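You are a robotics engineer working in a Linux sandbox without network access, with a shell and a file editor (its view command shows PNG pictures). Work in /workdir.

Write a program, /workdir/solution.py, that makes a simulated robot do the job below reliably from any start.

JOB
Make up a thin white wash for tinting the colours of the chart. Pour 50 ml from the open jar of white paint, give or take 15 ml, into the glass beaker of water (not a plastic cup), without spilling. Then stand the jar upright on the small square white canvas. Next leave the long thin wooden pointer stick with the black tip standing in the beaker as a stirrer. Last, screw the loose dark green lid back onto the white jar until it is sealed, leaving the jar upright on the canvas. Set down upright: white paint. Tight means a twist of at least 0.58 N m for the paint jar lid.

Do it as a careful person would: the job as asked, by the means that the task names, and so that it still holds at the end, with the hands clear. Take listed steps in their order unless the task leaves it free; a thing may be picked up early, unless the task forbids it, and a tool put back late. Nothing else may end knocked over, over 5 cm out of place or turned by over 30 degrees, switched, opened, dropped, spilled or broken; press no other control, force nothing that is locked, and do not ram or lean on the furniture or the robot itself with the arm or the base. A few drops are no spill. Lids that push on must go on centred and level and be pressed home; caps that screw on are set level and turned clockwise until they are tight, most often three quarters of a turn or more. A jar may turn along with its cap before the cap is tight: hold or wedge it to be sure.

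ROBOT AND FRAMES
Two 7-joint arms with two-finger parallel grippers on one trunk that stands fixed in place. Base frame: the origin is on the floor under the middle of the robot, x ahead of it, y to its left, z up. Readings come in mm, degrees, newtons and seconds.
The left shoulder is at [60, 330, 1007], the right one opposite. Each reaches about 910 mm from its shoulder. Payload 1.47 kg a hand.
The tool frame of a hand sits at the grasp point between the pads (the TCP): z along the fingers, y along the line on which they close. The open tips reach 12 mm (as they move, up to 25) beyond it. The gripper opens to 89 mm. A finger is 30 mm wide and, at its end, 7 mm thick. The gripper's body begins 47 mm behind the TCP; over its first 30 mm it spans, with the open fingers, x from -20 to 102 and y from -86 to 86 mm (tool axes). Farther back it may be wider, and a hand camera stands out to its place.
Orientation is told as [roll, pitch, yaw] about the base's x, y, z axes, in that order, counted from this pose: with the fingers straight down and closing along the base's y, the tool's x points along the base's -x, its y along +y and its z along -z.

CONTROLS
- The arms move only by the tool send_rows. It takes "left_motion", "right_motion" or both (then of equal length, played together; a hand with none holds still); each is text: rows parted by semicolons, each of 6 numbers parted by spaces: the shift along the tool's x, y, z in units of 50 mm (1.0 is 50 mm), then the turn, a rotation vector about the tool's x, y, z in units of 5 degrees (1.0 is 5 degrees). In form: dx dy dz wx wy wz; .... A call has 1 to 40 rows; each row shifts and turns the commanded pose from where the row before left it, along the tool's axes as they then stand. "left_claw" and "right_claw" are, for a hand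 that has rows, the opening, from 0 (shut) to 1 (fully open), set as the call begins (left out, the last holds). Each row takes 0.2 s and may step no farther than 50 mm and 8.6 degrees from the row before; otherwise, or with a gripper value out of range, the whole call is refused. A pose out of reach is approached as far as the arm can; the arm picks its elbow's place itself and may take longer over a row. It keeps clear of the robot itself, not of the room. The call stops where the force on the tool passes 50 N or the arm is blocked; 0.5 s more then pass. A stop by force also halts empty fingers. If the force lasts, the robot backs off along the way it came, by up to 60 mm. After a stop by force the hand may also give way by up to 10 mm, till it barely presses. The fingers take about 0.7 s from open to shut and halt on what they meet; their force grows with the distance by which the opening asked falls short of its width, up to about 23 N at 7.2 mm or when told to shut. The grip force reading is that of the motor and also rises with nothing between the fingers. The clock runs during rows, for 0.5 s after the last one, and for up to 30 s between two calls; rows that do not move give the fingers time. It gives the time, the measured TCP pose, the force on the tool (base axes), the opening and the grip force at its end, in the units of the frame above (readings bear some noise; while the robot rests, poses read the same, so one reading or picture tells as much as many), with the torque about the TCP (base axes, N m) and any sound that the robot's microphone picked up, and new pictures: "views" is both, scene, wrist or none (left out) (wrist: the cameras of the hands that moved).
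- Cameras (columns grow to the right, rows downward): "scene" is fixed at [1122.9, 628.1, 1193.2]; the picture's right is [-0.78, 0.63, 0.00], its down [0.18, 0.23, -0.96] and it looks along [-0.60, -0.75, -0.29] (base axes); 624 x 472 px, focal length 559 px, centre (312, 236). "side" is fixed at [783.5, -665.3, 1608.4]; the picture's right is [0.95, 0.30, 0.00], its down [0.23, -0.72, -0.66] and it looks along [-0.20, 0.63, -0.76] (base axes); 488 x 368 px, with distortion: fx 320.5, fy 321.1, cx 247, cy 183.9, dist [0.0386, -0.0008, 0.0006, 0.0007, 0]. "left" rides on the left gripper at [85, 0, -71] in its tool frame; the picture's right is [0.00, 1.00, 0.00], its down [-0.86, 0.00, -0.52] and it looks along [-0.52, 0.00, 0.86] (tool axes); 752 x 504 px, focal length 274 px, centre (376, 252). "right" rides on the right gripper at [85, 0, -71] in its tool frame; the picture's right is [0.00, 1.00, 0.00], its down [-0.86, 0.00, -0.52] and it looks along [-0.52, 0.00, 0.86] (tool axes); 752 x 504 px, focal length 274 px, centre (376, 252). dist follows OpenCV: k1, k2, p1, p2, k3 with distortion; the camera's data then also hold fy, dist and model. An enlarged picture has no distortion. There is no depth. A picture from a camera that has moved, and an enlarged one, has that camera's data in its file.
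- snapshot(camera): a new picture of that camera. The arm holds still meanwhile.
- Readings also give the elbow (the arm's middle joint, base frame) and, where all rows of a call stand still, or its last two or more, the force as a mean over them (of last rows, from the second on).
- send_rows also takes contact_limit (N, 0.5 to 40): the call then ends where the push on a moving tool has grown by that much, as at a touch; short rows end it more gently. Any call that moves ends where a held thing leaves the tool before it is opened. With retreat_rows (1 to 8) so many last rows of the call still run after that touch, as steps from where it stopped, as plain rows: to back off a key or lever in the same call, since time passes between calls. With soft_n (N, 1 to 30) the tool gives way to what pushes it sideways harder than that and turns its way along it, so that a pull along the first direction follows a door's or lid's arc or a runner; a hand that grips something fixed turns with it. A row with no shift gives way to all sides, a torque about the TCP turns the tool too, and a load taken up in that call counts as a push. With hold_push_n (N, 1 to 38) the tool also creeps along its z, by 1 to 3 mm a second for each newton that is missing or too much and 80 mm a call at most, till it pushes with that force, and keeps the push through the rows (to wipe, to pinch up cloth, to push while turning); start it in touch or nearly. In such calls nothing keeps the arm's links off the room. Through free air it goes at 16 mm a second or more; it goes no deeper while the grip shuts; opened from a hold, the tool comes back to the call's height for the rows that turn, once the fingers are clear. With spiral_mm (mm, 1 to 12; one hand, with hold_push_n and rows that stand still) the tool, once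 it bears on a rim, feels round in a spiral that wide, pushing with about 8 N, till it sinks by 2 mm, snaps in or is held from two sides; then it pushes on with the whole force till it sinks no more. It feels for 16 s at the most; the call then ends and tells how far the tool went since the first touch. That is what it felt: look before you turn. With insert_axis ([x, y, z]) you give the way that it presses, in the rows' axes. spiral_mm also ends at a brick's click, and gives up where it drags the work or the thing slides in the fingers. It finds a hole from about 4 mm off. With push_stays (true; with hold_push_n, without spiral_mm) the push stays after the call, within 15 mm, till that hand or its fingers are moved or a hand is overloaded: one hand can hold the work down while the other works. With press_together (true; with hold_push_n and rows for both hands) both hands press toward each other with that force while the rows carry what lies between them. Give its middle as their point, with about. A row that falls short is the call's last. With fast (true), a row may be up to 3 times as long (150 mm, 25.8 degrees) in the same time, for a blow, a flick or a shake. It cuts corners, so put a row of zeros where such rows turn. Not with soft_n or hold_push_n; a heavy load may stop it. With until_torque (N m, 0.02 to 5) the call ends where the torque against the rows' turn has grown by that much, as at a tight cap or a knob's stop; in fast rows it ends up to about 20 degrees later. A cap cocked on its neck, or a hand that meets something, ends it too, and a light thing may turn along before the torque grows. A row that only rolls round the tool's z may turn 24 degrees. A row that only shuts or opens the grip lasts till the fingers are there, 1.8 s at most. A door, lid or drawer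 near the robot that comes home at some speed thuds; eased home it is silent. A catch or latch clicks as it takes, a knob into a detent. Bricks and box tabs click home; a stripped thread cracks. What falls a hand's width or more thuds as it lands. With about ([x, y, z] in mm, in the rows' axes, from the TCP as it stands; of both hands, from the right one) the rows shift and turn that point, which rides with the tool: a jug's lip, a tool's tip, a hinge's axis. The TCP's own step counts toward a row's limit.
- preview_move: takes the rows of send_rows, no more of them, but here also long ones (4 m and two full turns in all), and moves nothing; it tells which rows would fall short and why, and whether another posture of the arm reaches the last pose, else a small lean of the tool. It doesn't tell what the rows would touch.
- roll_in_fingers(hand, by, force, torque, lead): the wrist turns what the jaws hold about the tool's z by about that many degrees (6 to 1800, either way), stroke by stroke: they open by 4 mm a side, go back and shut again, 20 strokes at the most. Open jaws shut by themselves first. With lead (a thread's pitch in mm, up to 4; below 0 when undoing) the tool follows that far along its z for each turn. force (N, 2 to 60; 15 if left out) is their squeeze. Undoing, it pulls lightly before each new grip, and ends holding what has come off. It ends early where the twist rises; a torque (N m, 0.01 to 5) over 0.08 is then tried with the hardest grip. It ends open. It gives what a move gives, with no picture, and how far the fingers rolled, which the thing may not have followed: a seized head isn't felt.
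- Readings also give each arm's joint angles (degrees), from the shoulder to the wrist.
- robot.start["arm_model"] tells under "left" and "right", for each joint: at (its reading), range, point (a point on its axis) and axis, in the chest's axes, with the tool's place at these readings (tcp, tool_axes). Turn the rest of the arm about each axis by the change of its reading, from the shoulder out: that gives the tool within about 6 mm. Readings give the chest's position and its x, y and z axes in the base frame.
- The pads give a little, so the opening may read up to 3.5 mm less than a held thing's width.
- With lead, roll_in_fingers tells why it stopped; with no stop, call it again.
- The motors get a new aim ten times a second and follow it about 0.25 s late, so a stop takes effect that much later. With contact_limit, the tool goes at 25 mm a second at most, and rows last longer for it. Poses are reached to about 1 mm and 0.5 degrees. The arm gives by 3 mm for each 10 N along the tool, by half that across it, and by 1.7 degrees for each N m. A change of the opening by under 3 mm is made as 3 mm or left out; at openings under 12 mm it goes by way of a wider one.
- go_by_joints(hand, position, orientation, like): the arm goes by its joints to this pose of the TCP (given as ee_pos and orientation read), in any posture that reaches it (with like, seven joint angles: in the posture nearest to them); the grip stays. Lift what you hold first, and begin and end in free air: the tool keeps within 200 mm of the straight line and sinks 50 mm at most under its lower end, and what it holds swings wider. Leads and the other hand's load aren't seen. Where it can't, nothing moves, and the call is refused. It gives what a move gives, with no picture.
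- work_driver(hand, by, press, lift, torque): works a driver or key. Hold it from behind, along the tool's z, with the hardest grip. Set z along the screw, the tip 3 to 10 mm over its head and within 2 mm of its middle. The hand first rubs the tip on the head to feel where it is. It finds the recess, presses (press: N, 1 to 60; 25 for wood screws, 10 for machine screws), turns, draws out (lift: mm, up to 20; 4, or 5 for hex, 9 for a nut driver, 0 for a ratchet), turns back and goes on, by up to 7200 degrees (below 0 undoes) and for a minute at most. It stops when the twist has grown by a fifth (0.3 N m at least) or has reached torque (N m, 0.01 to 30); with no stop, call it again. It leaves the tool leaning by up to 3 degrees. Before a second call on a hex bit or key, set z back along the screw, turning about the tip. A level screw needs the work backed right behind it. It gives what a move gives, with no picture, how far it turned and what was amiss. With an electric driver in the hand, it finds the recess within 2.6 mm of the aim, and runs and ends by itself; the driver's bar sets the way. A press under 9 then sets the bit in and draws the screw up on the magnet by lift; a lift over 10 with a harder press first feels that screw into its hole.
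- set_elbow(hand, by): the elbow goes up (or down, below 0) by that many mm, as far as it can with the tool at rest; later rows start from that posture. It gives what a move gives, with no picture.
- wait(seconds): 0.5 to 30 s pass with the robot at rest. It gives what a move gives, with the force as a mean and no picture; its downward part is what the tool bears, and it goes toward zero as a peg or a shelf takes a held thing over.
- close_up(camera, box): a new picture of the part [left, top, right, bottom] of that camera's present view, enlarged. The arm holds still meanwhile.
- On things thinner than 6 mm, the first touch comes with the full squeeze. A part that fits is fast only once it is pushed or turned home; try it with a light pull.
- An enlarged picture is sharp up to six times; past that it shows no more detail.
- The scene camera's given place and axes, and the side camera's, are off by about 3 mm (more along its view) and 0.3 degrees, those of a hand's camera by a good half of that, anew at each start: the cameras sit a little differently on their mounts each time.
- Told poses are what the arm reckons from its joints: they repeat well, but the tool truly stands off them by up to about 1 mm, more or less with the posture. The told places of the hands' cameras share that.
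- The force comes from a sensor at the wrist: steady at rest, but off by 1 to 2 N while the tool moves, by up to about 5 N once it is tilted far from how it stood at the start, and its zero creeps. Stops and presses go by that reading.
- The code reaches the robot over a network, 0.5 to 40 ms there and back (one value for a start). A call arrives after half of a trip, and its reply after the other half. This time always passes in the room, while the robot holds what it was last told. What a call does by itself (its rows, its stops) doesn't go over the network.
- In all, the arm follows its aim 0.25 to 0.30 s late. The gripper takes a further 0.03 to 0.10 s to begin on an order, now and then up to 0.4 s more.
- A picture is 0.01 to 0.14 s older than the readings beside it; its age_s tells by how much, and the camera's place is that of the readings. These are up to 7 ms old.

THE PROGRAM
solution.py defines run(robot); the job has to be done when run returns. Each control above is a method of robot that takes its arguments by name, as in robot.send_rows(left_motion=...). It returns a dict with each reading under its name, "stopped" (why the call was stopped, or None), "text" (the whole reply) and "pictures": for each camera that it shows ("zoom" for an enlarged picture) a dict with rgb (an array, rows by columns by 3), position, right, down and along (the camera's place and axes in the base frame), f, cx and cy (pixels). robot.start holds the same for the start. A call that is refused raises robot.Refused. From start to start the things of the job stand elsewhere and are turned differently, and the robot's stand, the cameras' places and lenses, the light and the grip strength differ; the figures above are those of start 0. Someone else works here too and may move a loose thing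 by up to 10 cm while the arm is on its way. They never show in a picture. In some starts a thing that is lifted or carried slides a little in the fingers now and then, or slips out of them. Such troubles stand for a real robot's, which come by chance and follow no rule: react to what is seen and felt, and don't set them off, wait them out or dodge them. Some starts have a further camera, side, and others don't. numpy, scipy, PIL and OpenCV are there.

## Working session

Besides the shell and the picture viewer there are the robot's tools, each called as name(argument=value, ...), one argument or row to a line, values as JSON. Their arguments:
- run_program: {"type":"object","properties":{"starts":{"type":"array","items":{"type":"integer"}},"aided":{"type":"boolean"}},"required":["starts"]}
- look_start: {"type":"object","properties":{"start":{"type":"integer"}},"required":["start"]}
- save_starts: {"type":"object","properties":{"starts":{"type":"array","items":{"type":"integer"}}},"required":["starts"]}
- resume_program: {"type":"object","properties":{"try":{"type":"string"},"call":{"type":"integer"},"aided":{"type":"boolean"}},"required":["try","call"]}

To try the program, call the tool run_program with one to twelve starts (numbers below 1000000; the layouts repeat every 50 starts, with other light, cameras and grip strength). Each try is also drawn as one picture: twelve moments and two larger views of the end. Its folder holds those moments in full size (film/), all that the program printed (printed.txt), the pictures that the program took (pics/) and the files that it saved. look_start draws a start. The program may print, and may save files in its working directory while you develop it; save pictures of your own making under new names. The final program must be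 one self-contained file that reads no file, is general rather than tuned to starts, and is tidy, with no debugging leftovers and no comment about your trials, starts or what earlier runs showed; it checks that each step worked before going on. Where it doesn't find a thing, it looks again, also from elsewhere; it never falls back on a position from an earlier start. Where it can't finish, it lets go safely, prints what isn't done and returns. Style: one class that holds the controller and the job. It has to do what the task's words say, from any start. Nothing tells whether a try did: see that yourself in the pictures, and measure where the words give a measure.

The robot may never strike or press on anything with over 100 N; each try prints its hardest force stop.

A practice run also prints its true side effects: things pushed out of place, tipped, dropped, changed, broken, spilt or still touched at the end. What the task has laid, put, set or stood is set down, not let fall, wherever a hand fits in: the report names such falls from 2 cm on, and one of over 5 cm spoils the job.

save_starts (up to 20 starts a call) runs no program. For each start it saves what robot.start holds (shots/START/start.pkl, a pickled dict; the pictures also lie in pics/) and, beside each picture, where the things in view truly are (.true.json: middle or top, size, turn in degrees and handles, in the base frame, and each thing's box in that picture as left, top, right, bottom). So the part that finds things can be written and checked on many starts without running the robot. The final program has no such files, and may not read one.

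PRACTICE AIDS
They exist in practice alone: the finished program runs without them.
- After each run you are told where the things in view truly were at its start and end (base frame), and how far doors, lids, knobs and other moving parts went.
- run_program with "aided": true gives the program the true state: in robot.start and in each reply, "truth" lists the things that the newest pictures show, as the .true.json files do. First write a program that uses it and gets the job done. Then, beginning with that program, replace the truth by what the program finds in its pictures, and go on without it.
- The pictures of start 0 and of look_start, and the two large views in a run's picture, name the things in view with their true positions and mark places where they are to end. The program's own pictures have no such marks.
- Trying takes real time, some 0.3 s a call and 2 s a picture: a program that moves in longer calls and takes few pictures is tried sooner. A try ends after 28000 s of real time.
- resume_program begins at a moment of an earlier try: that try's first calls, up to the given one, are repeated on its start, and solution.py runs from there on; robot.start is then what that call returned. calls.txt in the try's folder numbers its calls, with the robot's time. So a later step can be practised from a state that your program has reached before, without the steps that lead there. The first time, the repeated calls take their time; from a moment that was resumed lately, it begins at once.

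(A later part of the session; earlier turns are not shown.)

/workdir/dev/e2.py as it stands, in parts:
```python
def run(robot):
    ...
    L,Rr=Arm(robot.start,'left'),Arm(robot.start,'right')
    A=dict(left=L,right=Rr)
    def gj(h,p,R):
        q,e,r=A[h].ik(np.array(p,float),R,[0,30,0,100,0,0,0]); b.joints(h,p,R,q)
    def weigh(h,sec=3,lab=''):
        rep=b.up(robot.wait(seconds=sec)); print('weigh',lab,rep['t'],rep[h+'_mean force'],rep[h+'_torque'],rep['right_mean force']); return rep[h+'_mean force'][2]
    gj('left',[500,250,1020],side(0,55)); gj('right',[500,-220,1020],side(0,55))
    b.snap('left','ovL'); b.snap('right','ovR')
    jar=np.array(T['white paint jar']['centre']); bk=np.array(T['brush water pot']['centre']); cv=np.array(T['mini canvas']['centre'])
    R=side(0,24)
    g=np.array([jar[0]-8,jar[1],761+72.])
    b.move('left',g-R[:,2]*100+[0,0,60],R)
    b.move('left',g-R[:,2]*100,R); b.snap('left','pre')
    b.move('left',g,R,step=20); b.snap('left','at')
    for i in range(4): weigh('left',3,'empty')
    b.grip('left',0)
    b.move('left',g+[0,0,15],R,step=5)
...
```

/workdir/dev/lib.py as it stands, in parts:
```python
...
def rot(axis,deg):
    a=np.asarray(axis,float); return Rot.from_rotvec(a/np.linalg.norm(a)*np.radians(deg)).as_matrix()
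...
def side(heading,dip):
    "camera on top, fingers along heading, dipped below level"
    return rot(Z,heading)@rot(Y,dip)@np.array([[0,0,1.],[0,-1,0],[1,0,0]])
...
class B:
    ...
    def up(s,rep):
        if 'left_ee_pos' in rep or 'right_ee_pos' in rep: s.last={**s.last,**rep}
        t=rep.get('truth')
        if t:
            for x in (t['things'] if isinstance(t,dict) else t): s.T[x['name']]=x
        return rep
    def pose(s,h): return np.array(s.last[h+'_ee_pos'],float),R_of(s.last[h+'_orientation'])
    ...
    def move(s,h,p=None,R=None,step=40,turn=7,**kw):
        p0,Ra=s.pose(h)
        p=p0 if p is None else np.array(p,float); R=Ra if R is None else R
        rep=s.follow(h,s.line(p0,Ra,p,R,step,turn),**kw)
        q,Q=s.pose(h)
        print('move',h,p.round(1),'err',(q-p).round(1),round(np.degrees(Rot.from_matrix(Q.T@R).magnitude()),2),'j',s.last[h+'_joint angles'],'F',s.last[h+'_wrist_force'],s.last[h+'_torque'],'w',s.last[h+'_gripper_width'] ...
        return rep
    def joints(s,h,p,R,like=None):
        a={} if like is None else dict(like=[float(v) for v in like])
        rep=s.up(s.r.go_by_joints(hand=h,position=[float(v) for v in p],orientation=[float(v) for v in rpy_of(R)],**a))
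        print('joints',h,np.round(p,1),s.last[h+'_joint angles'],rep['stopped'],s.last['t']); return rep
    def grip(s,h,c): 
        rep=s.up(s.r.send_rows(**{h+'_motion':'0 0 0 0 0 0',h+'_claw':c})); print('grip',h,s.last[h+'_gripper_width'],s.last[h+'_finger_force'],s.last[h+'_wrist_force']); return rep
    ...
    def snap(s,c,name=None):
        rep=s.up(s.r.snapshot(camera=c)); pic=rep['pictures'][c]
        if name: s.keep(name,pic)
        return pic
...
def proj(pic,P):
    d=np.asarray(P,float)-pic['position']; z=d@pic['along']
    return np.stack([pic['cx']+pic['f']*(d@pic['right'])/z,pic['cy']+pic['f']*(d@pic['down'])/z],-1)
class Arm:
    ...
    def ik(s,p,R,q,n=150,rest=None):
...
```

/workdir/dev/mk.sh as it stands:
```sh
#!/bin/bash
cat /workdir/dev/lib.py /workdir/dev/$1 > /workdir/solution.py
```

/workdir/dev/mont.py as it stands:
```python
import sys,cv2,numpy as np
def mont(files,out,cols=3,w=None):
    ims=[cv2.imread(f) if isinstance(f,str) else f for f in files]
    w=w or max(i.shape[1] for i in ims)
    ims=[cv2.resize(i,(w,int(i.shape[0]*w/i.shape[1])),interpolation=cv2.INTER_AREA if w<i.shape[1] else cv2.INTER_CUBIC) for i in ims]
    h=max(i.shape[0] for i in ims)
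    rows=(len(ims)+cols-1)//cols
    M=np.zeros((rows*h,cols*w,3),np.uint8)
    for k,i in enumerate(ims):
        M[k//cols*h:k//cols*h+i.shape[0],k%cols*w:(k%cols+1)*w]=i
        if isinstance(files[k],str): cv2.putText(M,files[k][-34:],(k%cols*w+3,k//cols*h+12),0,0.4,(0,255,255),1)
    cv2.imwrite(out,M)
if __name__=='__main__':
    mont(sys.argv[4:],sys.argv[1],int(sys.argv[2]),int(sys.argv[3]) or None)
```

View /workdir/v/a.png

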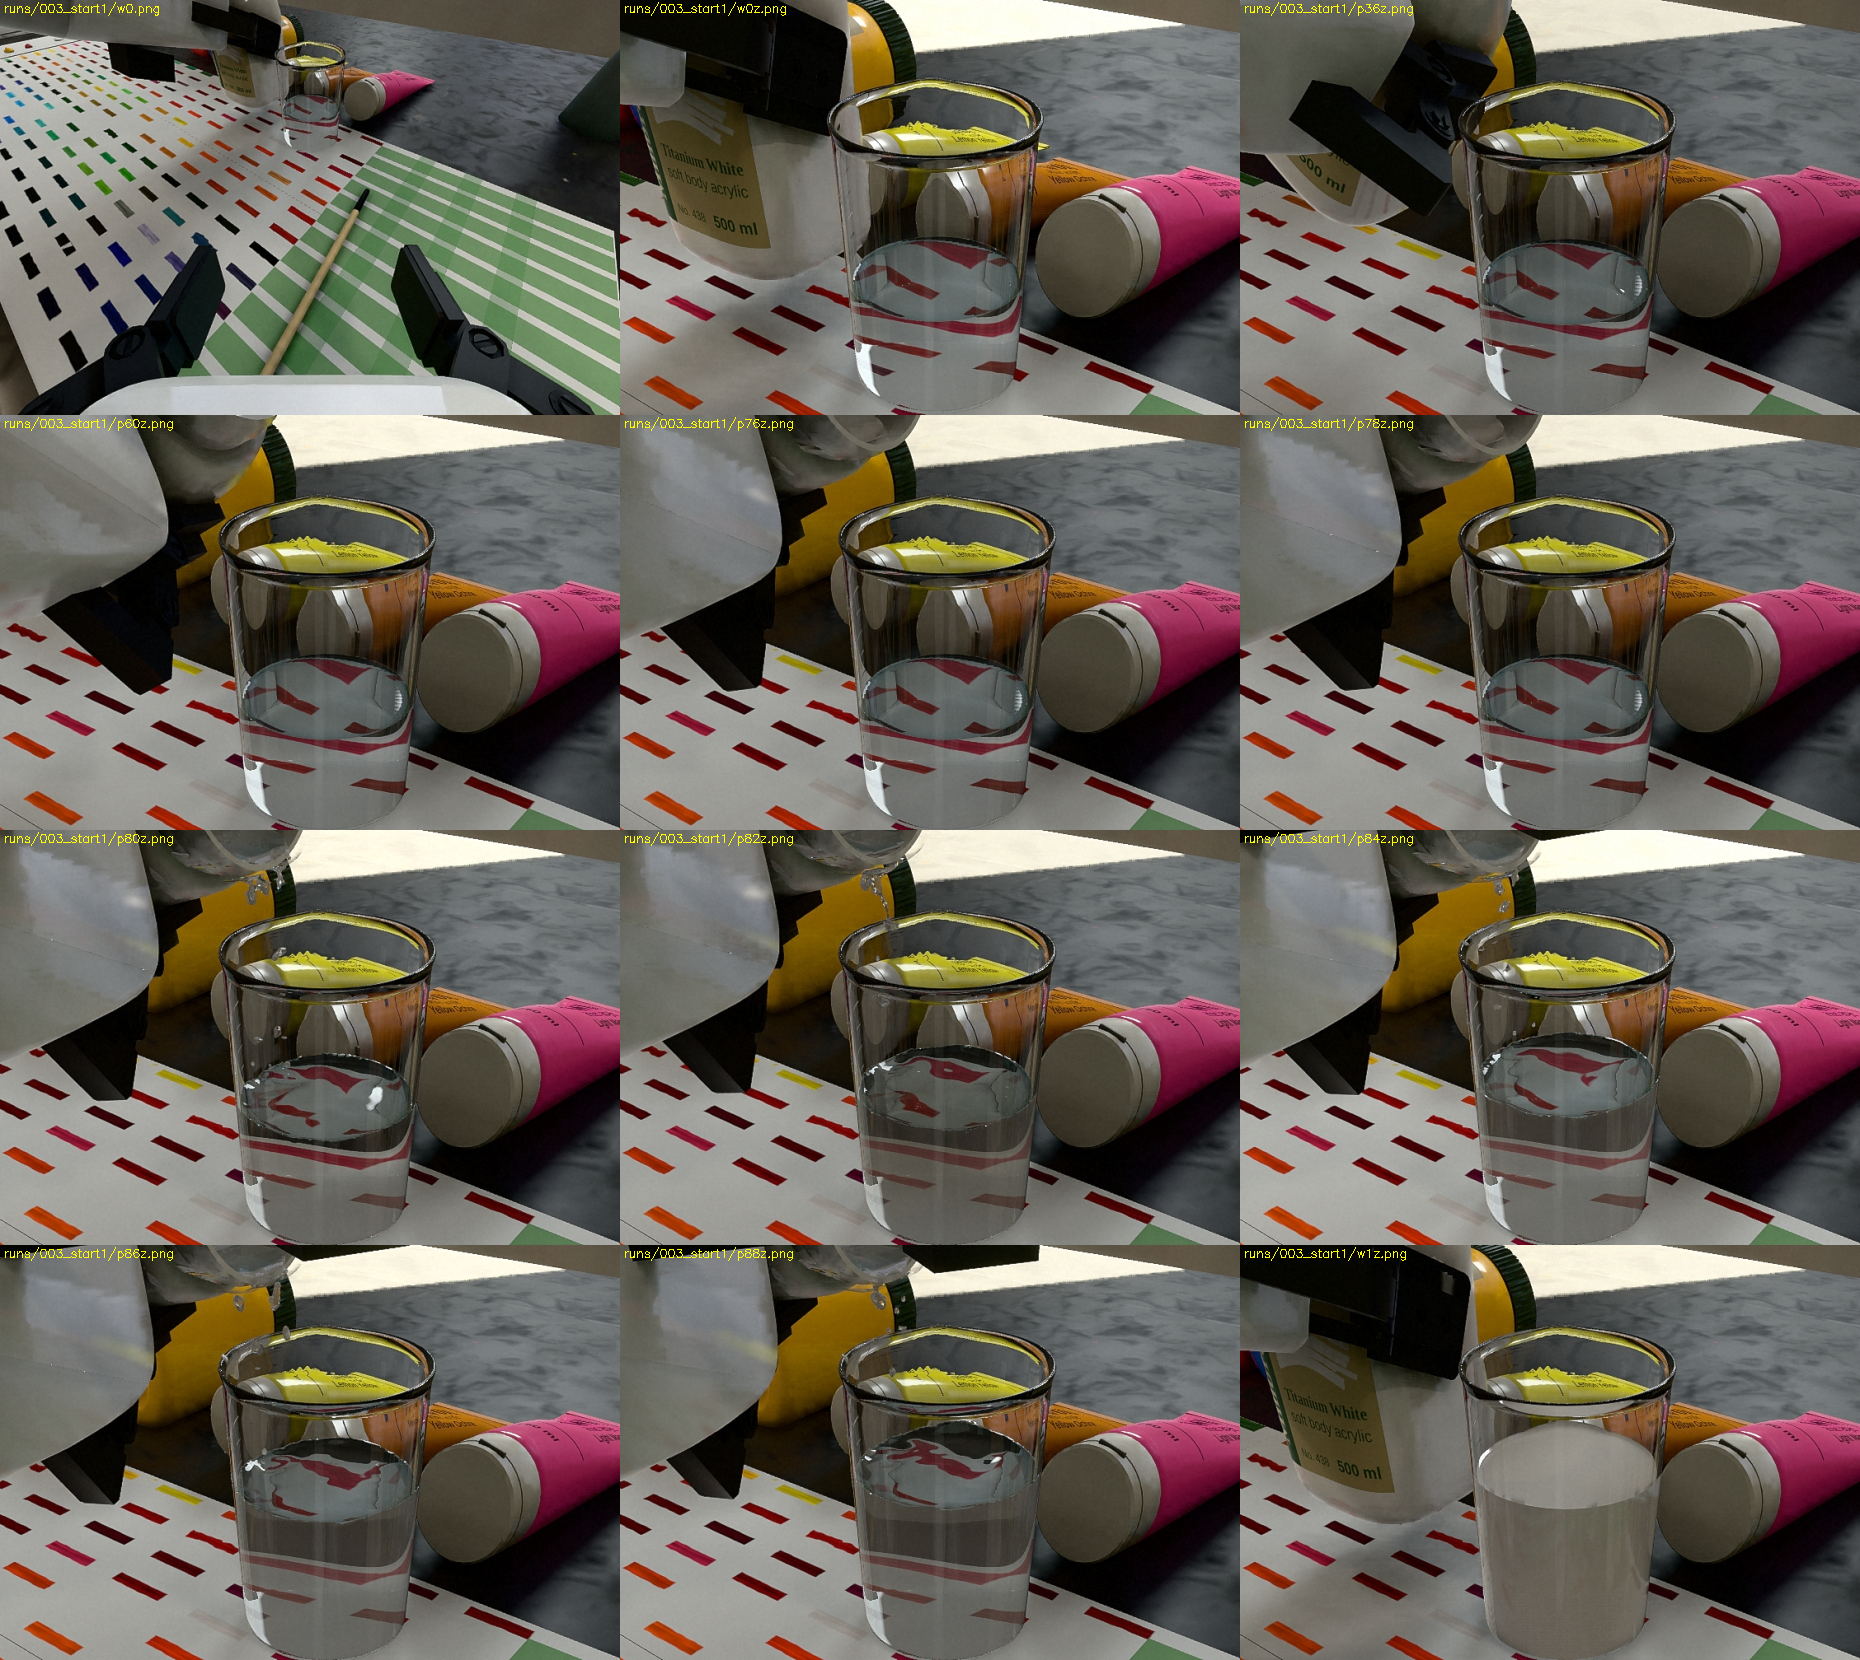

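View /workdir/v/b.png

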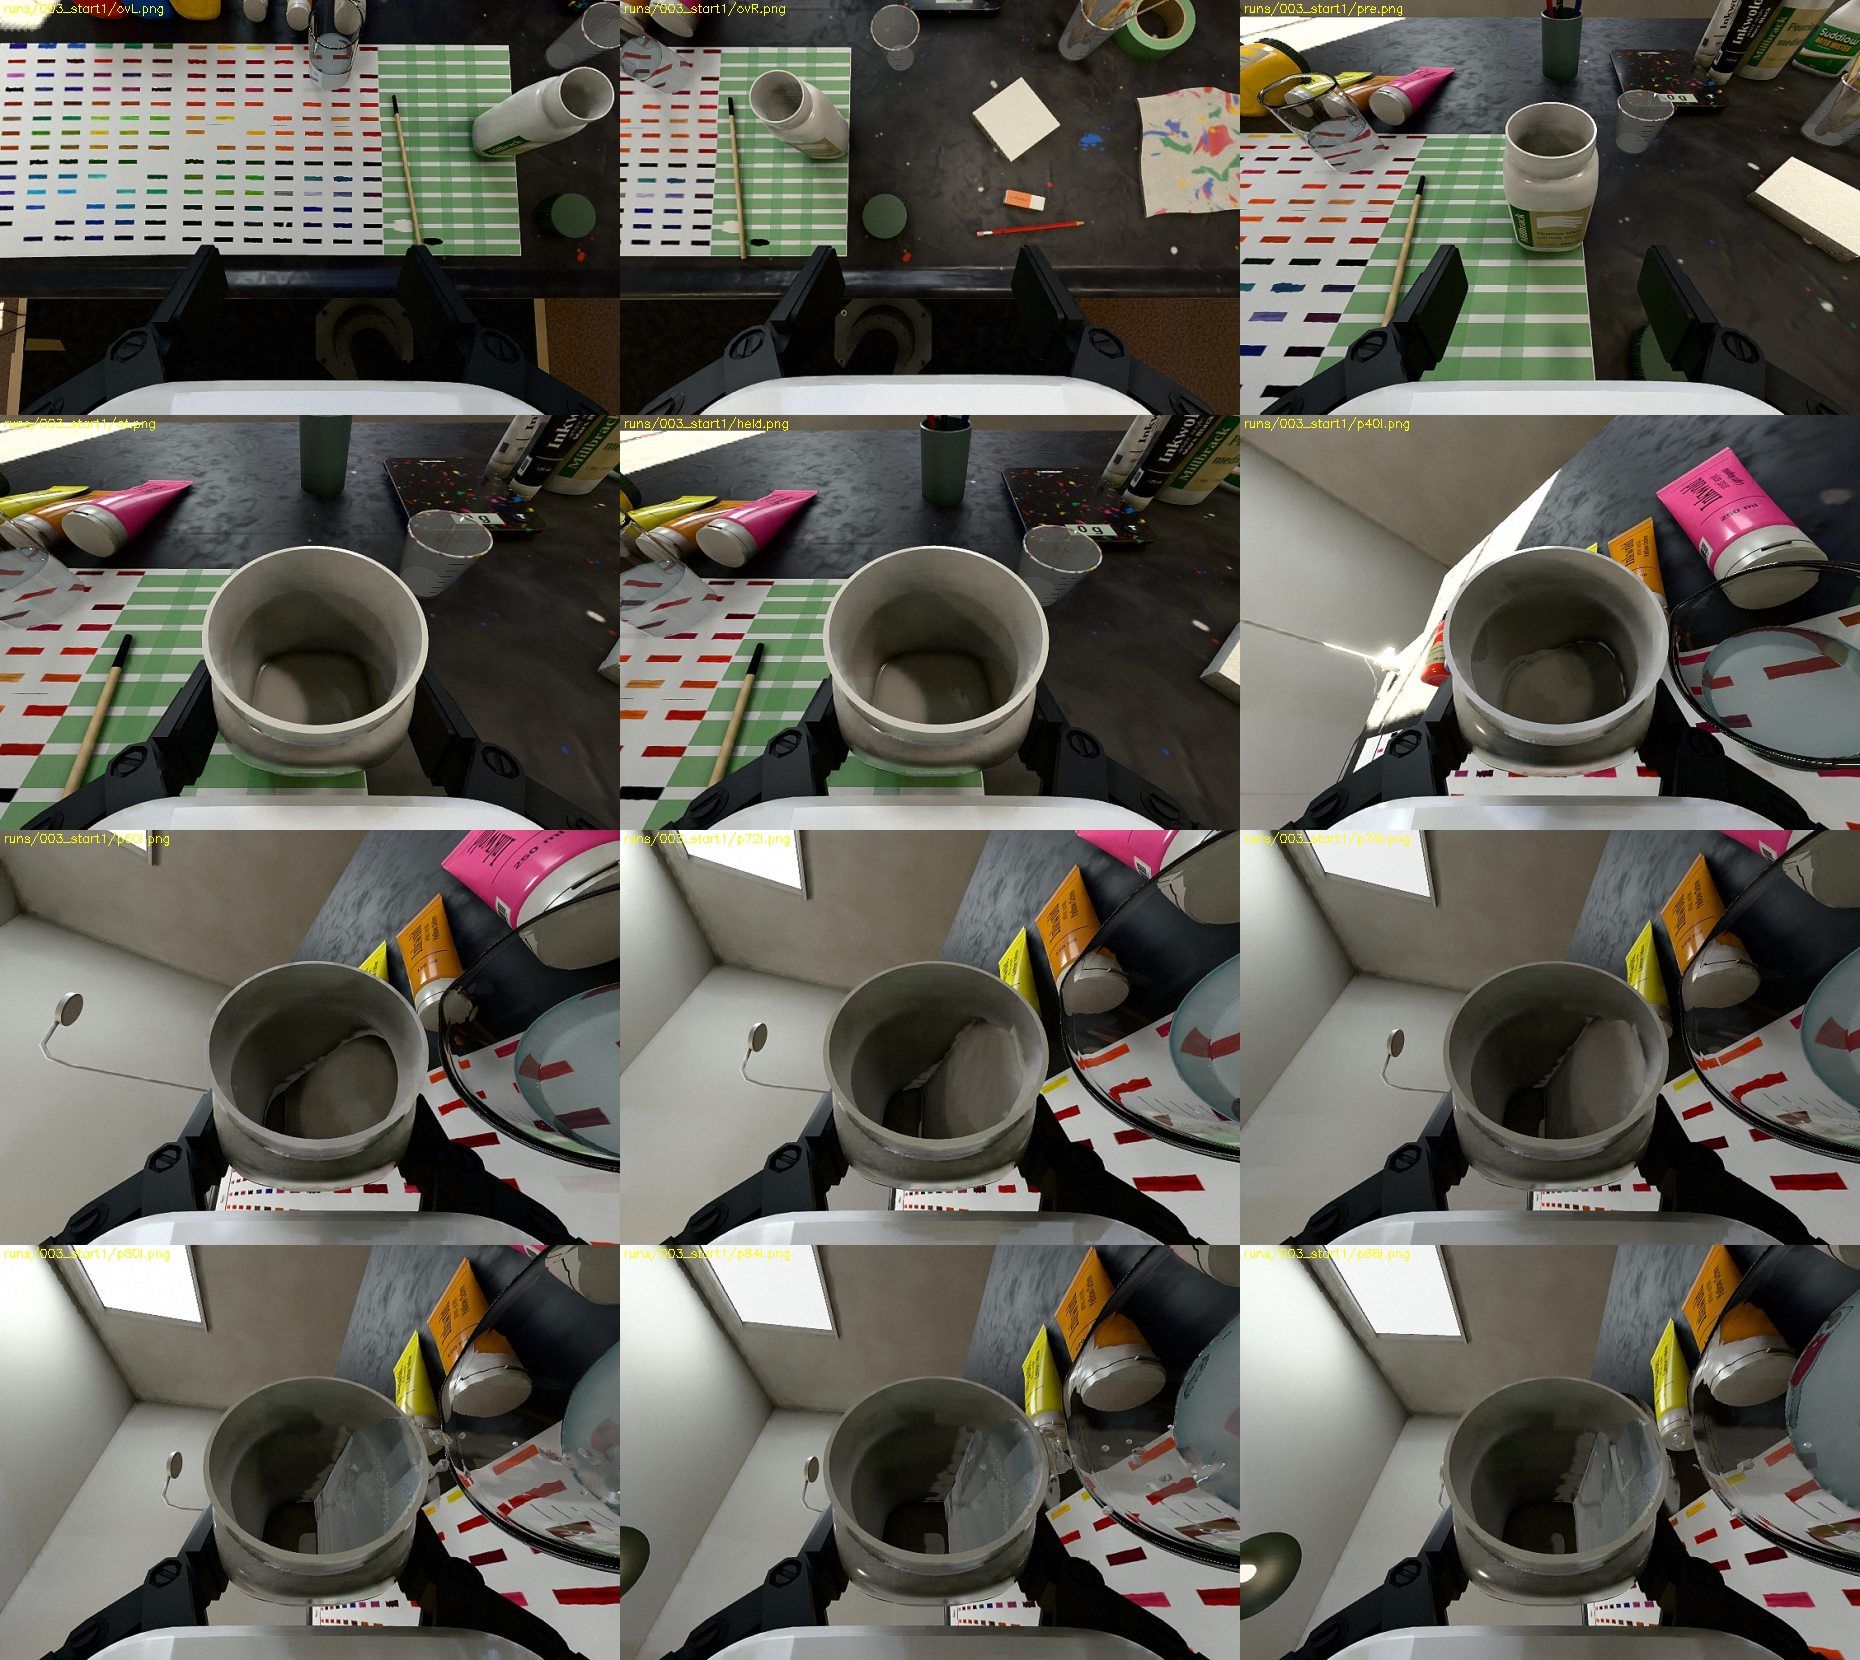

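```bash
cd /workdir; r=runs/003_start1; ls -la --time-style=full-iso $r/*.png | awk '{print $7,$9}' | sort | head -70 | tr '\n' ' '; cat > dev/lv1.py <<'E'
from lib import *
import sys
from mont import mont
r='../runs/003_start1/'
def sample(pic,P):
    uv=proj(pic,P).astype(np.float32)-0.5
    return cv2.remap(pic['rgb'],uv[...,0],uv[...,1],cv2.INTER_LINEAR)
ims=[]
for n in ['w0z','p76z','p78z','p80z','p82z','p84z','p86z','p88z','w1z']:
    pic=pickle.load(open(r+n+'.pkl','rb')); c=np.array(pic['T']['brush water pot']['centre'])
    if n in('w0z','w1z'): print(pic['T']['brush water pot'],pic['T']['white paint jar'])
    d=pic['position']-c; a0=np.arctan2(d[1],d[0])
    a=a0+np.radians(np.linspace(-80,80,200)); z=np.arange(865,755,-0.2)
    A,Zz=np.meshgrid(a,z)
    P=np.stack([c[0]+32.5*np.cos(A),c[1]+32.5*np.sin(A),Zz],-1)
    im=sample(pic,P)[...,::-1].copy()
    for zz in range(760,865,10): cv2.putText(im,'-%d'%zz,(0,int((865-zz)*5)+4),0,0.4,(0,255,255))
    ims.append(im)
mont(ims,'../v/a.png',9)
E
cd dev; python3 lv1.py
```

```text
00:00:00.000000000 runs/003_start1/film.png 09:01:32.063845635 runs/003_start1/ovL.png 09:01:32.967845595 runs/003_start1/ovR.png 09:01:38.599845342 runs/003_start1/pre.png 09:01:42.755845155 runs/003_start1/at.png 09:02:42.711842463 runs/003_start1/held.png 09:03:14.683841027 runs/003_start1/w0.png 09:03:16.583840942 runs/003_start1/w0z.png 09:04:35.815837383 runs/003_start1/p36z.png 09:04:37.947837288 runs/003_start1/p36l.png 09:05:01.471836231 runs/003_start1/p38z.png 09:05:15.455835603 runs/003_start1/p40z.png 09:05:17.843835496 runs/003_start1/p40l.png 09:05:31.111834900 runs/003_start1/p42z.png 09:05:47.843834149 runs/003_start1/p44z.png 09:05:49.559834072 runs/003_start1/p44l.png 09:06:04.503833400 runs/003_start1/p46z.png 09:06:16.955832841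 runs/003_start1/p48z.png 09:06:18.471832773 runs/003_start1/p48l.png 09:06:29.939832258 runs/003_start1/p50z.png 09:06:42.095831712 runs/003_start1/p52z.png 09:06:43.439831652 runs/003_start1/p52l.png 09:07:04.947830686 runs/003_start1/p54z.png 09:07:16.311830176 runs/003_start1/p56z.png 09:07:17.911830104 runs/003_start1/p56l.png 09:07:28.531829627 runs/003_start1/p58z.png 09:07:50.739828629 runs/003_start1/p60z.png 09:07:52.559828548 runs/003_start1/p60l.png 09:08:03.475828058 runs/003_start1/p62z.png 09:08:16.299827482 runs/003_start1/p64z.png 09:08:17.691827419 runs/003_start1/p64l.png 09:08:35.591826615 runs/003_start1/p66z.png 09:08:46.019826147 runs/003_start1/p68z.png 09:08:47.547826078 runs/003_start1/p68l.png 09:08:58.703825577 runs/003_start1/p70z.png 09:09:17.779824721 runs/003_start1/p72z.png 09:09:19.435824646 runs/003_start1/p72l.png 09:09:40.815823686 runs/003_start1/p74z.png 09:09:51.871823190 runs/003_start1/p76z.png 09:09:53.215823129 runs/003_start1/p76l.png 09:10:06.479822534 runs/003_start1/p78z.png 09:11:28.811818836 runs/003_start1/p80z.png 09:11:31.735818705 runs/003_start1/p80l.png 09:12:55.143814959 runs/003_start1/p82z.png 09:14:11.095811548 runs/003_start1/p84z.png 09:14:13.751811429 runs/003_start1/p84l.png 09:15:28.391808077 runs/003_start1/p86z.png 09:16:45.883804597 runs/003_start1/p88z.png 09:16:48.887804462 runs/003_start1/p88l.png 09:18:57.095798704 runs/003_start1/w1z.png {'name': 'brush water pot', 'centre': [783.0, 220.0, 809.0], 'size': [75.0, 71.0, 95.0], 'yaw': -139.0, 'tilt': 0, 'foot_top_z': [761.0, 856.0]} {'name': 'white paint jar', 'centre': [783.0, 312.0, 853.0], 'size': [74.0, 72.0, 126.0], 'yaw': -90.0, 'tilt': 0, 'foot_top_z': [790.0, 917.0]}
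{'name': 'brush water pot', 'centre': [784.0, 216.0, 809.0], 'size': [75.0, 71.0, 95.0], 'yaw': -138.0, 'tilt': 0, 'foot_top_z': [761.0, 856.0]} {'name': 'white paint jar', 'centre': [783.0, 311.0, 854.0], 'size': [74.0, 72.0, 126.0], 'yaw': -90.0, 'tilt': 0, 'foot_top_z': [791.0, 917.0]}
```

View /workdir/v/a.png

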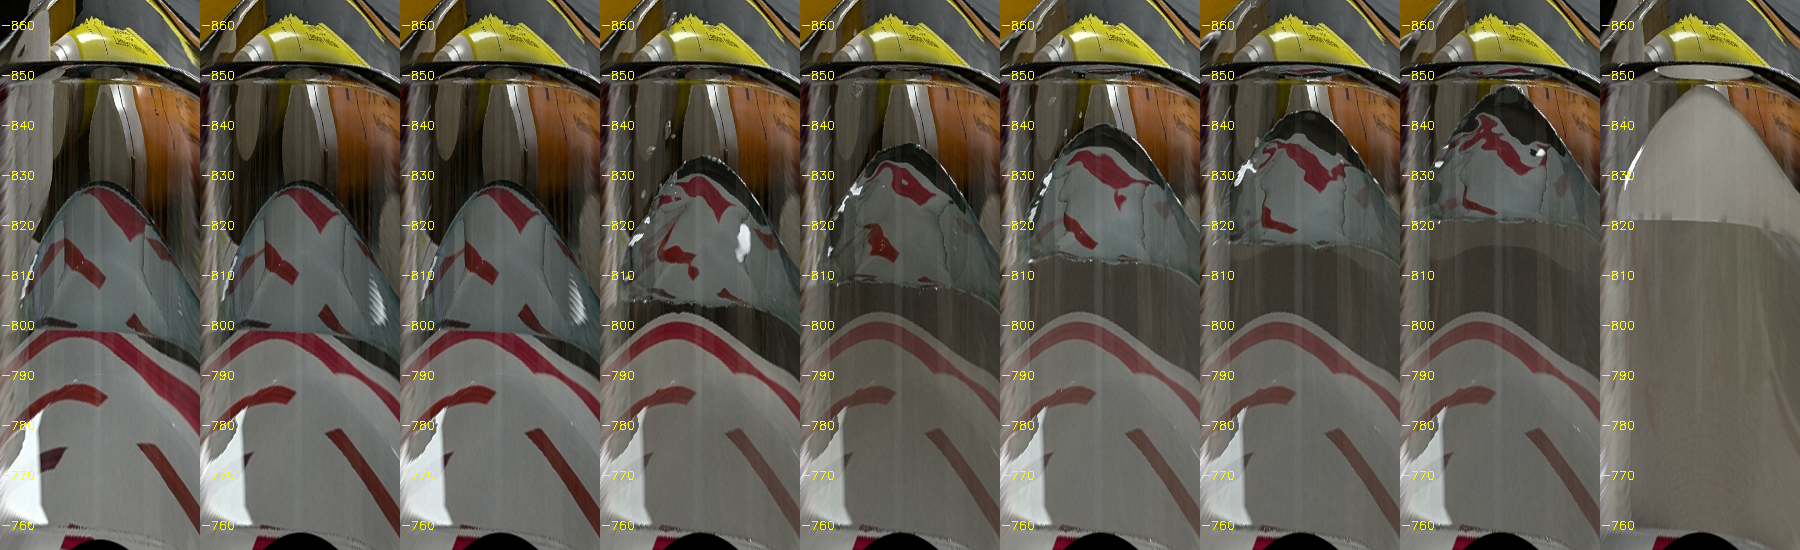

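```bash
cd /workdir; cat > dev/e3.py <<'E'
import time
def run(robot):
    b=B(robot); T=b.T; np.set_printoptions(suppress=True); t0=time.time(); print('clock',time.strftime('%X'))
    L,Rr=Arm(robot.start,'left'),Arm(robot.start,'right')
    A=dict(left=L,right=Rr)
    def gj(h,p,R,j7=0):
        q,e,r=A[h].ik(np.array(p,float),R,[0,30,0,100,0,40 if R[2,2]<-.8 else -30,j7]); print('ik',q.round(),e,r); b.joints(h,p,R,q)
    def weigh(h,sec=1,lab=''):
        rep=b.up(robot.wait(seconds=sec)); print('weigh',lab,rep['t'],rep[h+'_mean force'],rep[h+'_torque']); return rep[h+'_mean force'][2]
    def tr(*ns):
        for n in ns: print('   ',n,{k:v for k,v in T[n].items() if k not in('name','size','box')},'real',round(time.time()-t0))
    J,BK,CV,ST,LD='white paint jar','brush water pot','mini canvas','pointer stick','paint jar lid'
    C=lambda n:np.array(T[n]['centre'])
    gj('left',[470,250,1080],side(0,45)); gj('right',[470,-220,1080],side(0,45))
    b.snap('left','ovL'); b.snap('right','ovR')
    jar=C(J)
    R=side(0,24)
    g=np.array([jar[0]-8,jar[1],761+72.])
    gj('right',g-R[:,2]*100+[0,0,60],R)
    b.move('right',g-R[:,2]*100,R); b.snap('right','pre'); tr(J,CV,LD,BK,ST)
    jar=C(J);g=np.array([jar[0]-8,jar[1],761+72.]);b.move('right',g-R[:,2]*100,R)
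    b.move('right',g,R,step=20)
    weigh('right',1,'empty')
    print(b.grip('right',0)['text'])
    b.move('right',g+[0,0,30],R,step=10)
    weigh('right',1,'full')
    b.snap('right','held'); tr(J,CV)
    cv=C(CV)
    b.move('right',g+[0,0,85],R,step=15)
    b.move('right',[cv[0]-8,cv[1],g[2]+85],R,step=20);b.snap('right','overcv'); tr(J,CV)
    b.move('right',[cv[0]-8,cv[1],g[2]+25],R,step=15)
    rep=b.move('right',[cv[0]-8,cv[1],g[2]+8],R,step=2,contact_limit=4); print(rep['text'])
    b.grip('right',1)
    b.move('right',b.pose('right')[0]-R[:,2]*100,R); b.snap('right','placed'); tr(J,CV)
    b.move('right',b.pose('right')[0]+[0,0,80],R)
    # stick
    st=C(ST); yaw=T[ST]['yaw']; u=rot(Z,yaw)@X
    S=side(yaw+180,90); g=st-u*38; g[2]=761+27
    gj('left',g+[0,0,110],S,-150); b.snap('left','st'); tr(ST)
    st=C(ST); yaw=T[ST]['yaw']; u=rot(Z,yaw)@X
    S=side(yaw+180,90); g=st-u*38; g[2]=761+27
    b.move('left',g+[0,0,15],S,claw=0.35)
    b.move('left',g+[0,0,-10],S,step=2,contact_limit=4)
    b.move('left',b.pose('left')[0]+[0,0,3.5],S);b.snap('left','st1')
    b.grip('left',0)
    b.move('left',g+[0,0,50],S,step=15); b.snap('left','st2'); tr(ST)
    b.move('left',[520,200,1000],S)
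    b.move('left',[520,200,1000],side(yaw+90,90),turn=8);b.move('left',[520,200,1000],side(0,90),turn=8)
    bk=C(BK)
    def sp(lean,tip):
        Q=side(0,lean); return np.array(tip)-Q@[-172,0,21],Q
    b.move('left',*sp(20,[bk[0]-100,bk[1],900]))
    b.move('left',*sp(15,[bk[0],bk[1],885])); b.snap('left','st3'); tr(ST,BK)
    b.move('left',*sp(20,[bk[0]-22,bk[1],772]),step=12)
    b.move('left',*sp(28,[bk[0]-24,bk[1],770]),step=5,turn=2)
    b.move('left',*sp(28,[bk[0]-24,bk[1],760]),step=2,contact_limit=2); b.snap('left','st4'); tr(ST,BK)
    b.grip('left',0.4)
    p,Q=b.pose('left'); b.move('left',p-Q[:,2]*100,claw=0.4); b.snap('left','st5'); tr(ST,BK)
    # lid
    lid=C(LD); D=side(0,90); g=np.array([lid[0],lid[1],783.])
    gj('right',g+[0,0,190],D)
    D=side(90,90)
    b.move('right',g+[0,0,100],D); b.snap('right','ld'); tr(LD)
    lid=C(LD);g=np.array([lid[0],lid[1],783.]); b.move('right',g+[0,0,50],D)
    b.move('right',g,D,step=20,still=2); b.grip('right',0)
    b.move('right',g+[0,0,165],D); b.snap('right','ld2'); tr(LD,J)
    jar=C(J); D=side(160,90)
    b.move('right',[jar[0],jar[1],940],D,still=2); b.snap('right','ld3'); tr(LD,J)
    b.move('right',[jar[0],jar[1],930],D,still=2)
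    rep=b.move('right',[jar[0],jar[1],900],D,step=2,contact_limit=5);  b.snap('right','ld4'); tr(LD,J,CV)
    for k in range(11):
        rep=b.up(robot.send_rows(right_motion=';'.join(['0 0 0 0 0 1.2']*5),hold_push_n=10 if k<3 else 36,views='scene'))
        print(k,rep['stopped'],[rep['right_'+x] for x in('ee_pos','orientation','wrist_force','torque','joint angles','gripper_width')],rep['t'],[l for l in rep['text'].split('\n') if not l.startswith(('left_','right_','chest','t:'))]); tr(LD,J,CV)
E
dev/mk.sh e3.py
```

```text
(no output)
```

run_program(
  starts=[2,13],
  aided=true,
)

```text
start 2: the program ran to its end; ended at 120 s after 73 calls; force stops 0; side effects: jar white is still touched; jar white/cap is still touched; picture: runs/004_start2/film.png
truly, at the start (base frame, mm): white paint jar middle [670.0, 0.0, 824.0], turned -90.0 degrees; brush water pot middle [738.0, 331.0, 809.0], turned 61.0 degrees; mini canvas middle [705.0, -213.0, 768.0], turned 80.0 degrees; pointer stick middle [606.0, 144.0, 765.0], turned 8.0 degrees; paint jar lid middle [540.0, -100.0, 771.0], turned -90.0 degrees
truly, at the end (base frame, mm): white paint jar middle [717.0, -212.0, 836.0], turned 97.0 degrees; brush water pot middle [738.0, 331.0, 809.0], turned 61.0 degrees; mini canvas middle [706.0, -212.0, 766.0], turned 79.0 degrees; pointer stick middle [481.0, 226.0, 774.0], turned -66.0 degrees; paint jar lid middle [717.0, -212.0, 892.0], turned 11.0 degrees; mixing cup middle [810.0, -120.0, 791.0], turned -90.0 degrees; stir stick middle [824.0, -385.0, 837.0], turned -171.0 degrees; eraser middle [565.0, -320.0, 766.0], turned -102.0 degrees; stir stick middle [803.0, -428.0, 833.0], turned -64.0 degrees; stir stick middle [857.0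, -402.0, 834.0], turned 117.0 degrees; stick holder cup middle [830.0, -415.0, 798.0], turned -90.0 degrees; pencil middle [520.0, -330.0, 764.0], turned -84.0 degrees; taped chart of green mixes middle [584.0, 241.0, 761.0], turned -90.0 degrees; stir stick middle [835.0, -446.0, 837.0], turned 9.0 degrees; long tape strip middle [653.0, 31.0, 761.0], turned -90.0 degrees; masking tape strip middle [486.0, 75.0, 761.0], turned -90.0 degrees
truly, parts that move: paint scale tare button slides from 0 (shut) to 2 (open) mm: -0 at the start, -0 to -0 on the way, -0 at the end
ite paint jar {'centre': [713.0, -216.0, 836.0], 'yaw': -143.0, 'tilt': 0, 'foot_top_z': [772.0, 899.0]} real 304
    mini canvas {'centre': [705.0, -213.0, 766.0], 'yaw': 79.0, 'tilt': 0, 'foot_top_z': [758.0, 774.0]} real 304
7 None [[711.9, -219.3, 894.9], [-0.6, 1.0, 100.4], [-3.0, -7.7, 38.1], [-0.37, 1.07, 0.41], [25.5, 44.6, -25.1, 68.1, 17.4, 70.3, 80.8], 68.0] 115.0 ["right joints allow a turn about the tool's z of: [100.0, -280.0]"]
    paint jar lid {'centre': [711.0, -216.0, 892.0], 'yaw': 101.0, 'tilt': 0, 'foot_top_z': [881.0, 903.0]} real 310
    white paint jar {'centre': [711.0, -217.0, 836.0], 'yaw': -173.0, 'tilt': 0, 'foot_top_z': [772.0, 899.0]} real 310
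    mini canvas {'centre': [705.0, -213.0, 766.0], 'yaw': 79.0, 'tilt': 0, 'foot_top_z': [758.0, 774.0]} real 310
8 None [[710.4, -215.5, 895.0], [-0.7, -0.5, 70.5], [-3.7, -4.2, 35.6], [0.18, 0.87, 0.37], [28.1, 45.3, -29.5, 68.5, 21.9, 70.8, 108.6], 68.0] 116.5 ["right joints allow a turn about the tool's z of: [70.0, -310.0]"]
    paint jar lid {'centre': [711.0, -213.0, 892.0], 'yaw': 71.0, 'tilt': 0, 'foot_top_z': [881.0, 903.0]} real 316
    white paint jar {'centre': [712.0, -213.0, 836.0], 'yaw': 157.0, 'tilt': 0, 'foot_top_z': [772.0, 899.0]} real 316
    mini canvas {'centre': [706.0, -213.0, 766.0], 'yaw': 79.0, 'tilt': 0, 'foot_top_z': [758.0, 774.0]} real 316
9 None [[711.9, -212.1, 895.1], [-0.5, -1.5, 40.9], [-4.1, -1.5, 36.1], [0.3, 0.44, 0.46], [31.1, 46.3, -34.3, 68.8, 26.0, 70.7, 136.6], 68.0] 118.1 ["right joints allow a turn about the tool's z of: [40.0, -340.0]"]
    paint jar lid {'centre': [714.0, -210.0, 892.0], 'yaw': 41.0, 'tilt': 0, 'foot_top_z': [881.0, 903.0]} real 322
    white paint jar {'centre': [714.0, -210.0, 836.0], 'yaw': 127.0, 'tilt': 0, 'foot_top_z': [772.0, 899.0]} real 322
    mini canvas {'centre': [706.0, -213.0, 766.0], 'yaw': 79.0, 'tilt': 0, 'foot_top_z': [758.0, 774.0]} real 322
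10 None [[713.7, -212.6, 894.8], [-0.3, -2.1, 10.9], [-0.2, -0.8, 34.5], [-0.04, -0.05, 0.44], [34.2, 47.6, -39.3, 69.2, 29.6, 70.8, 164.9], 67.6] 119.6 ["right joints allow a turn about the tool's z of: [10.0, -360.0]"]
    paint jar lid {'centre': [717.0, -212.0, 892.0], 'yaw': 11.0, 'tilt': 0, 'foot_top_z': [881.0, 903.0]} real 328
    white paint jar {'centre': [717.0, -212.0, 836.0], 'yaw': 97.0, 'tilt': 0, 'foot_top_z': [773.0, 899.0]} real 328
    mini canvas {'centre': [706.0, -212.0, 766.0], 'yaw': 79.0, 'tilt': 0, 'foot_top_z': [758.0, 774.0]} real 328

start 13: the program ran to its end; ended at 118 s after 73 calls; force stops 0; side effects: jar white is still touched; jar white/cap is still touched; picture: runs/004_start13/film.png
truly, at the start (base frame, mm): white paint jar middle [670.0, -100.0, 824.0], turned -90.0 degrees; brush water pot middle [772.0, 138.0, 809.0], turned -146.0 degrees; mini canvas middle [741.0, -391.0, 768.0], turned -87.0 degrees; pointer stick middle [606.0, 44.0, 765.0], turned 8.0 degrees; masking tape strip middle [486.0, -25.0, 761.0], turned -90.0 degrees; masking tape strip middle [511.0, -25.0, 761.0], turned -90.0 degrees; masking tape strip middle [536.0, -25.0, 761.0], turned -90.0 degrees; taped chart of green mixes middle [584.0, 141.0, 761.0], turned -90.0 degrees; masking tape strip middle [561.0, -25.0, 761.0], turned -90.0 degrees
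truly, at the end (base frame, mm): white paint jar middle [746.0, -391.0, 836.0], turned 67.0 degrees; brush water pot middle [773.0, 138.0, 809.0], turned -146.0 degrees; mini canvas middle [742.0, -391.0, 766.0], turned -88.0 degrees; pointer stick middle [551.0, 210.0, 765.0], turned -73.0 degrees; paint jar lid middle [746.0, -391.0, 892.0], turned 12.0 degrees; stir stick middle [824.0, -485.0, 837.0], turned -171.0 degrees; stir stick middle [803.0, -528.0, 833.0], turned -64.0 degrees; stir stick middle [857.0, -502.0, 834.0], turned 117.0 degrees; stick holder cup middle [830.0, -515.0, 798.0], turned -90.0 degrees; stir stick middle [835.0, -546.0, 837.0], turned 9.0 degrees; paint scale tare button middle [904.0, -365.0, 779.0], slid to -0.0 (shut 0.0, open 2.0); mixing cup middle [810.0, -220.0, 791.0], turned -90.0 degrees; eraser middle [565.0, -420.0, 766.0], turned -102.0 degrees; pencil middle [520.0, -430.0, 764.0], turned -84.0 degrees; black paint tube middle [1000.0, -425.0, 842.0], turned 75.0 degrees; paint scale middle [990.0, -310.0, 769.0], turned -90.0 degrees
truly, parts that move: paint scale tare button slides from 0 (shut) to 2 (open) mm: -0 at the start, -0 to -0 on the way, -0 at the end
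 white paint jar {'centre': [746.0, -395.0, 836.0], 'yaw': -173.0, 'tilt': 0, 'foot_top_z': [772.0, 899.0]} real 310
    mini canvas {'centre': [741.0, -391.0, 766.0], 'yaw': -87.0, 'tilt': 0, 'foot_top_z': [758.0, 774.0]} real 310
7 None [[744.2, -398.1, 895.2], [-0.6, 1.7, 100.6], [-2.6, -5.7, 37.3], [-0.41, 0.98, 0.42], [8.9, 52.7, -28.2, 55.1, 21.4, 75.7, 65.1], 67.8] 112.7 ["right joints allow a turn about the tool's z of: [120.0, -260.0]"]
    paint jar lid {'centre': [744.0, -397.0, 892.0], 'yaw': 101.0, 'tilt': 0, 'foot_top_z': [881.0, 904.0]} real 316
    white paint jar {'centre': [744.0, -397.0, 836.0], 'yaw': 156.0, 'tilt': 0, 'foot_top_z': [772.0, 899.0]} real 316
    mini canvas {'centre': [741.0, -391.0, 766.0], 'yaw': -88.0, 'tilt': 0, 'foot_top_z': [758.0, 774.0]} real 316
8 None [[743.2, -396.2, 895.2], [-0.6, 0.8, 70.8], [-4.2, -4.4, 36.4], [0.05, 0.86, 0.36], [10.3, 54.1, -32.1, 53.8, 25.3, 77.7, 93.7], 67.8] 114.5 ["right joints allow a turn about the tool's z of: [90.0, -290.0]"]
    paint jar lid {'centre': [743.0, -395.0, 892.0], 'yaw': 71.0, 'tilt': 0, 'foot_top_z': [881.0, 904.0]} real 323
    white paint jar {'centre': [744.0, -395.0, 836.0], 'yaw': 127.0, 'tilt': 0, 'foot_top_z': [772.0, 899.0]} real 323
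    mini canvas {'centre': [742.0, -391.0, 766.0], 'yaw': -88.0, 'tilt': 0, 'foot_top_z': [758.0, 774.0]} real 323
9 None [[742.9, -393.4, 895.2], [-0.3, -0.3, 41.2], [-6.2, -2.0, 35.6], [0.29, 0.82, 0.55], [11.9, 54.8, -35.9, 54.0, 29.3, 78.4, 121.8], 67.8] 116.0 ["right joints allow a turn about the tool's z of: [60.0, -320.0]"]
    paint jar lid {'centre': [744.0, -393.0, 893.0], 'yaw': 42.0, 'tilt': 0, 'foot_top_z': [882.0, 903.0]} real 329
    white paint jar {'centre': [744.0, -393.0, 836.0], 'yaw': 97.0, 'tilt': 0, 'foot_top_z': [772.0, 899.0]} real 329
    mini canvas {'centre': [742.0, -391.0, 766.0], 'yaw': -88.0, 'tilt': 0, 'foot_top_z': [758.0, 774.0]} real 329
10 None [[744.4, -391.0, 895.2], [-0.2, -1.2, 11.4], [-4.6, 0.5, 36.4], [0.4, 0.46, 0.44], [14.2, 55.2, -39.9, 55.1, 33.0, 77.9, 150.3], 67.8] 117.6 ["right joints allow a turn about the tool's z of: [30.0, -350.0]"]
    paint jar lid {'centre': [746.0, -391.0, 892.0], 'yaw': 12.0, 'tilt': 0, 'foot_top_z': [882.0, 903.0]} real 335
    white paint jar {'centre': [746.0, -391.0, 836.0], 'yaw': 67.0, 'tilt': 0, 'foot_top_z': [772.0, 899.0]} real 335
    mini canvas {'centre': [742.0, -391.0, 766.0], 'yaw': -88.0, 'tilt': 0, 'foot_top_z': [758.0, 774.0]} real 335
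```

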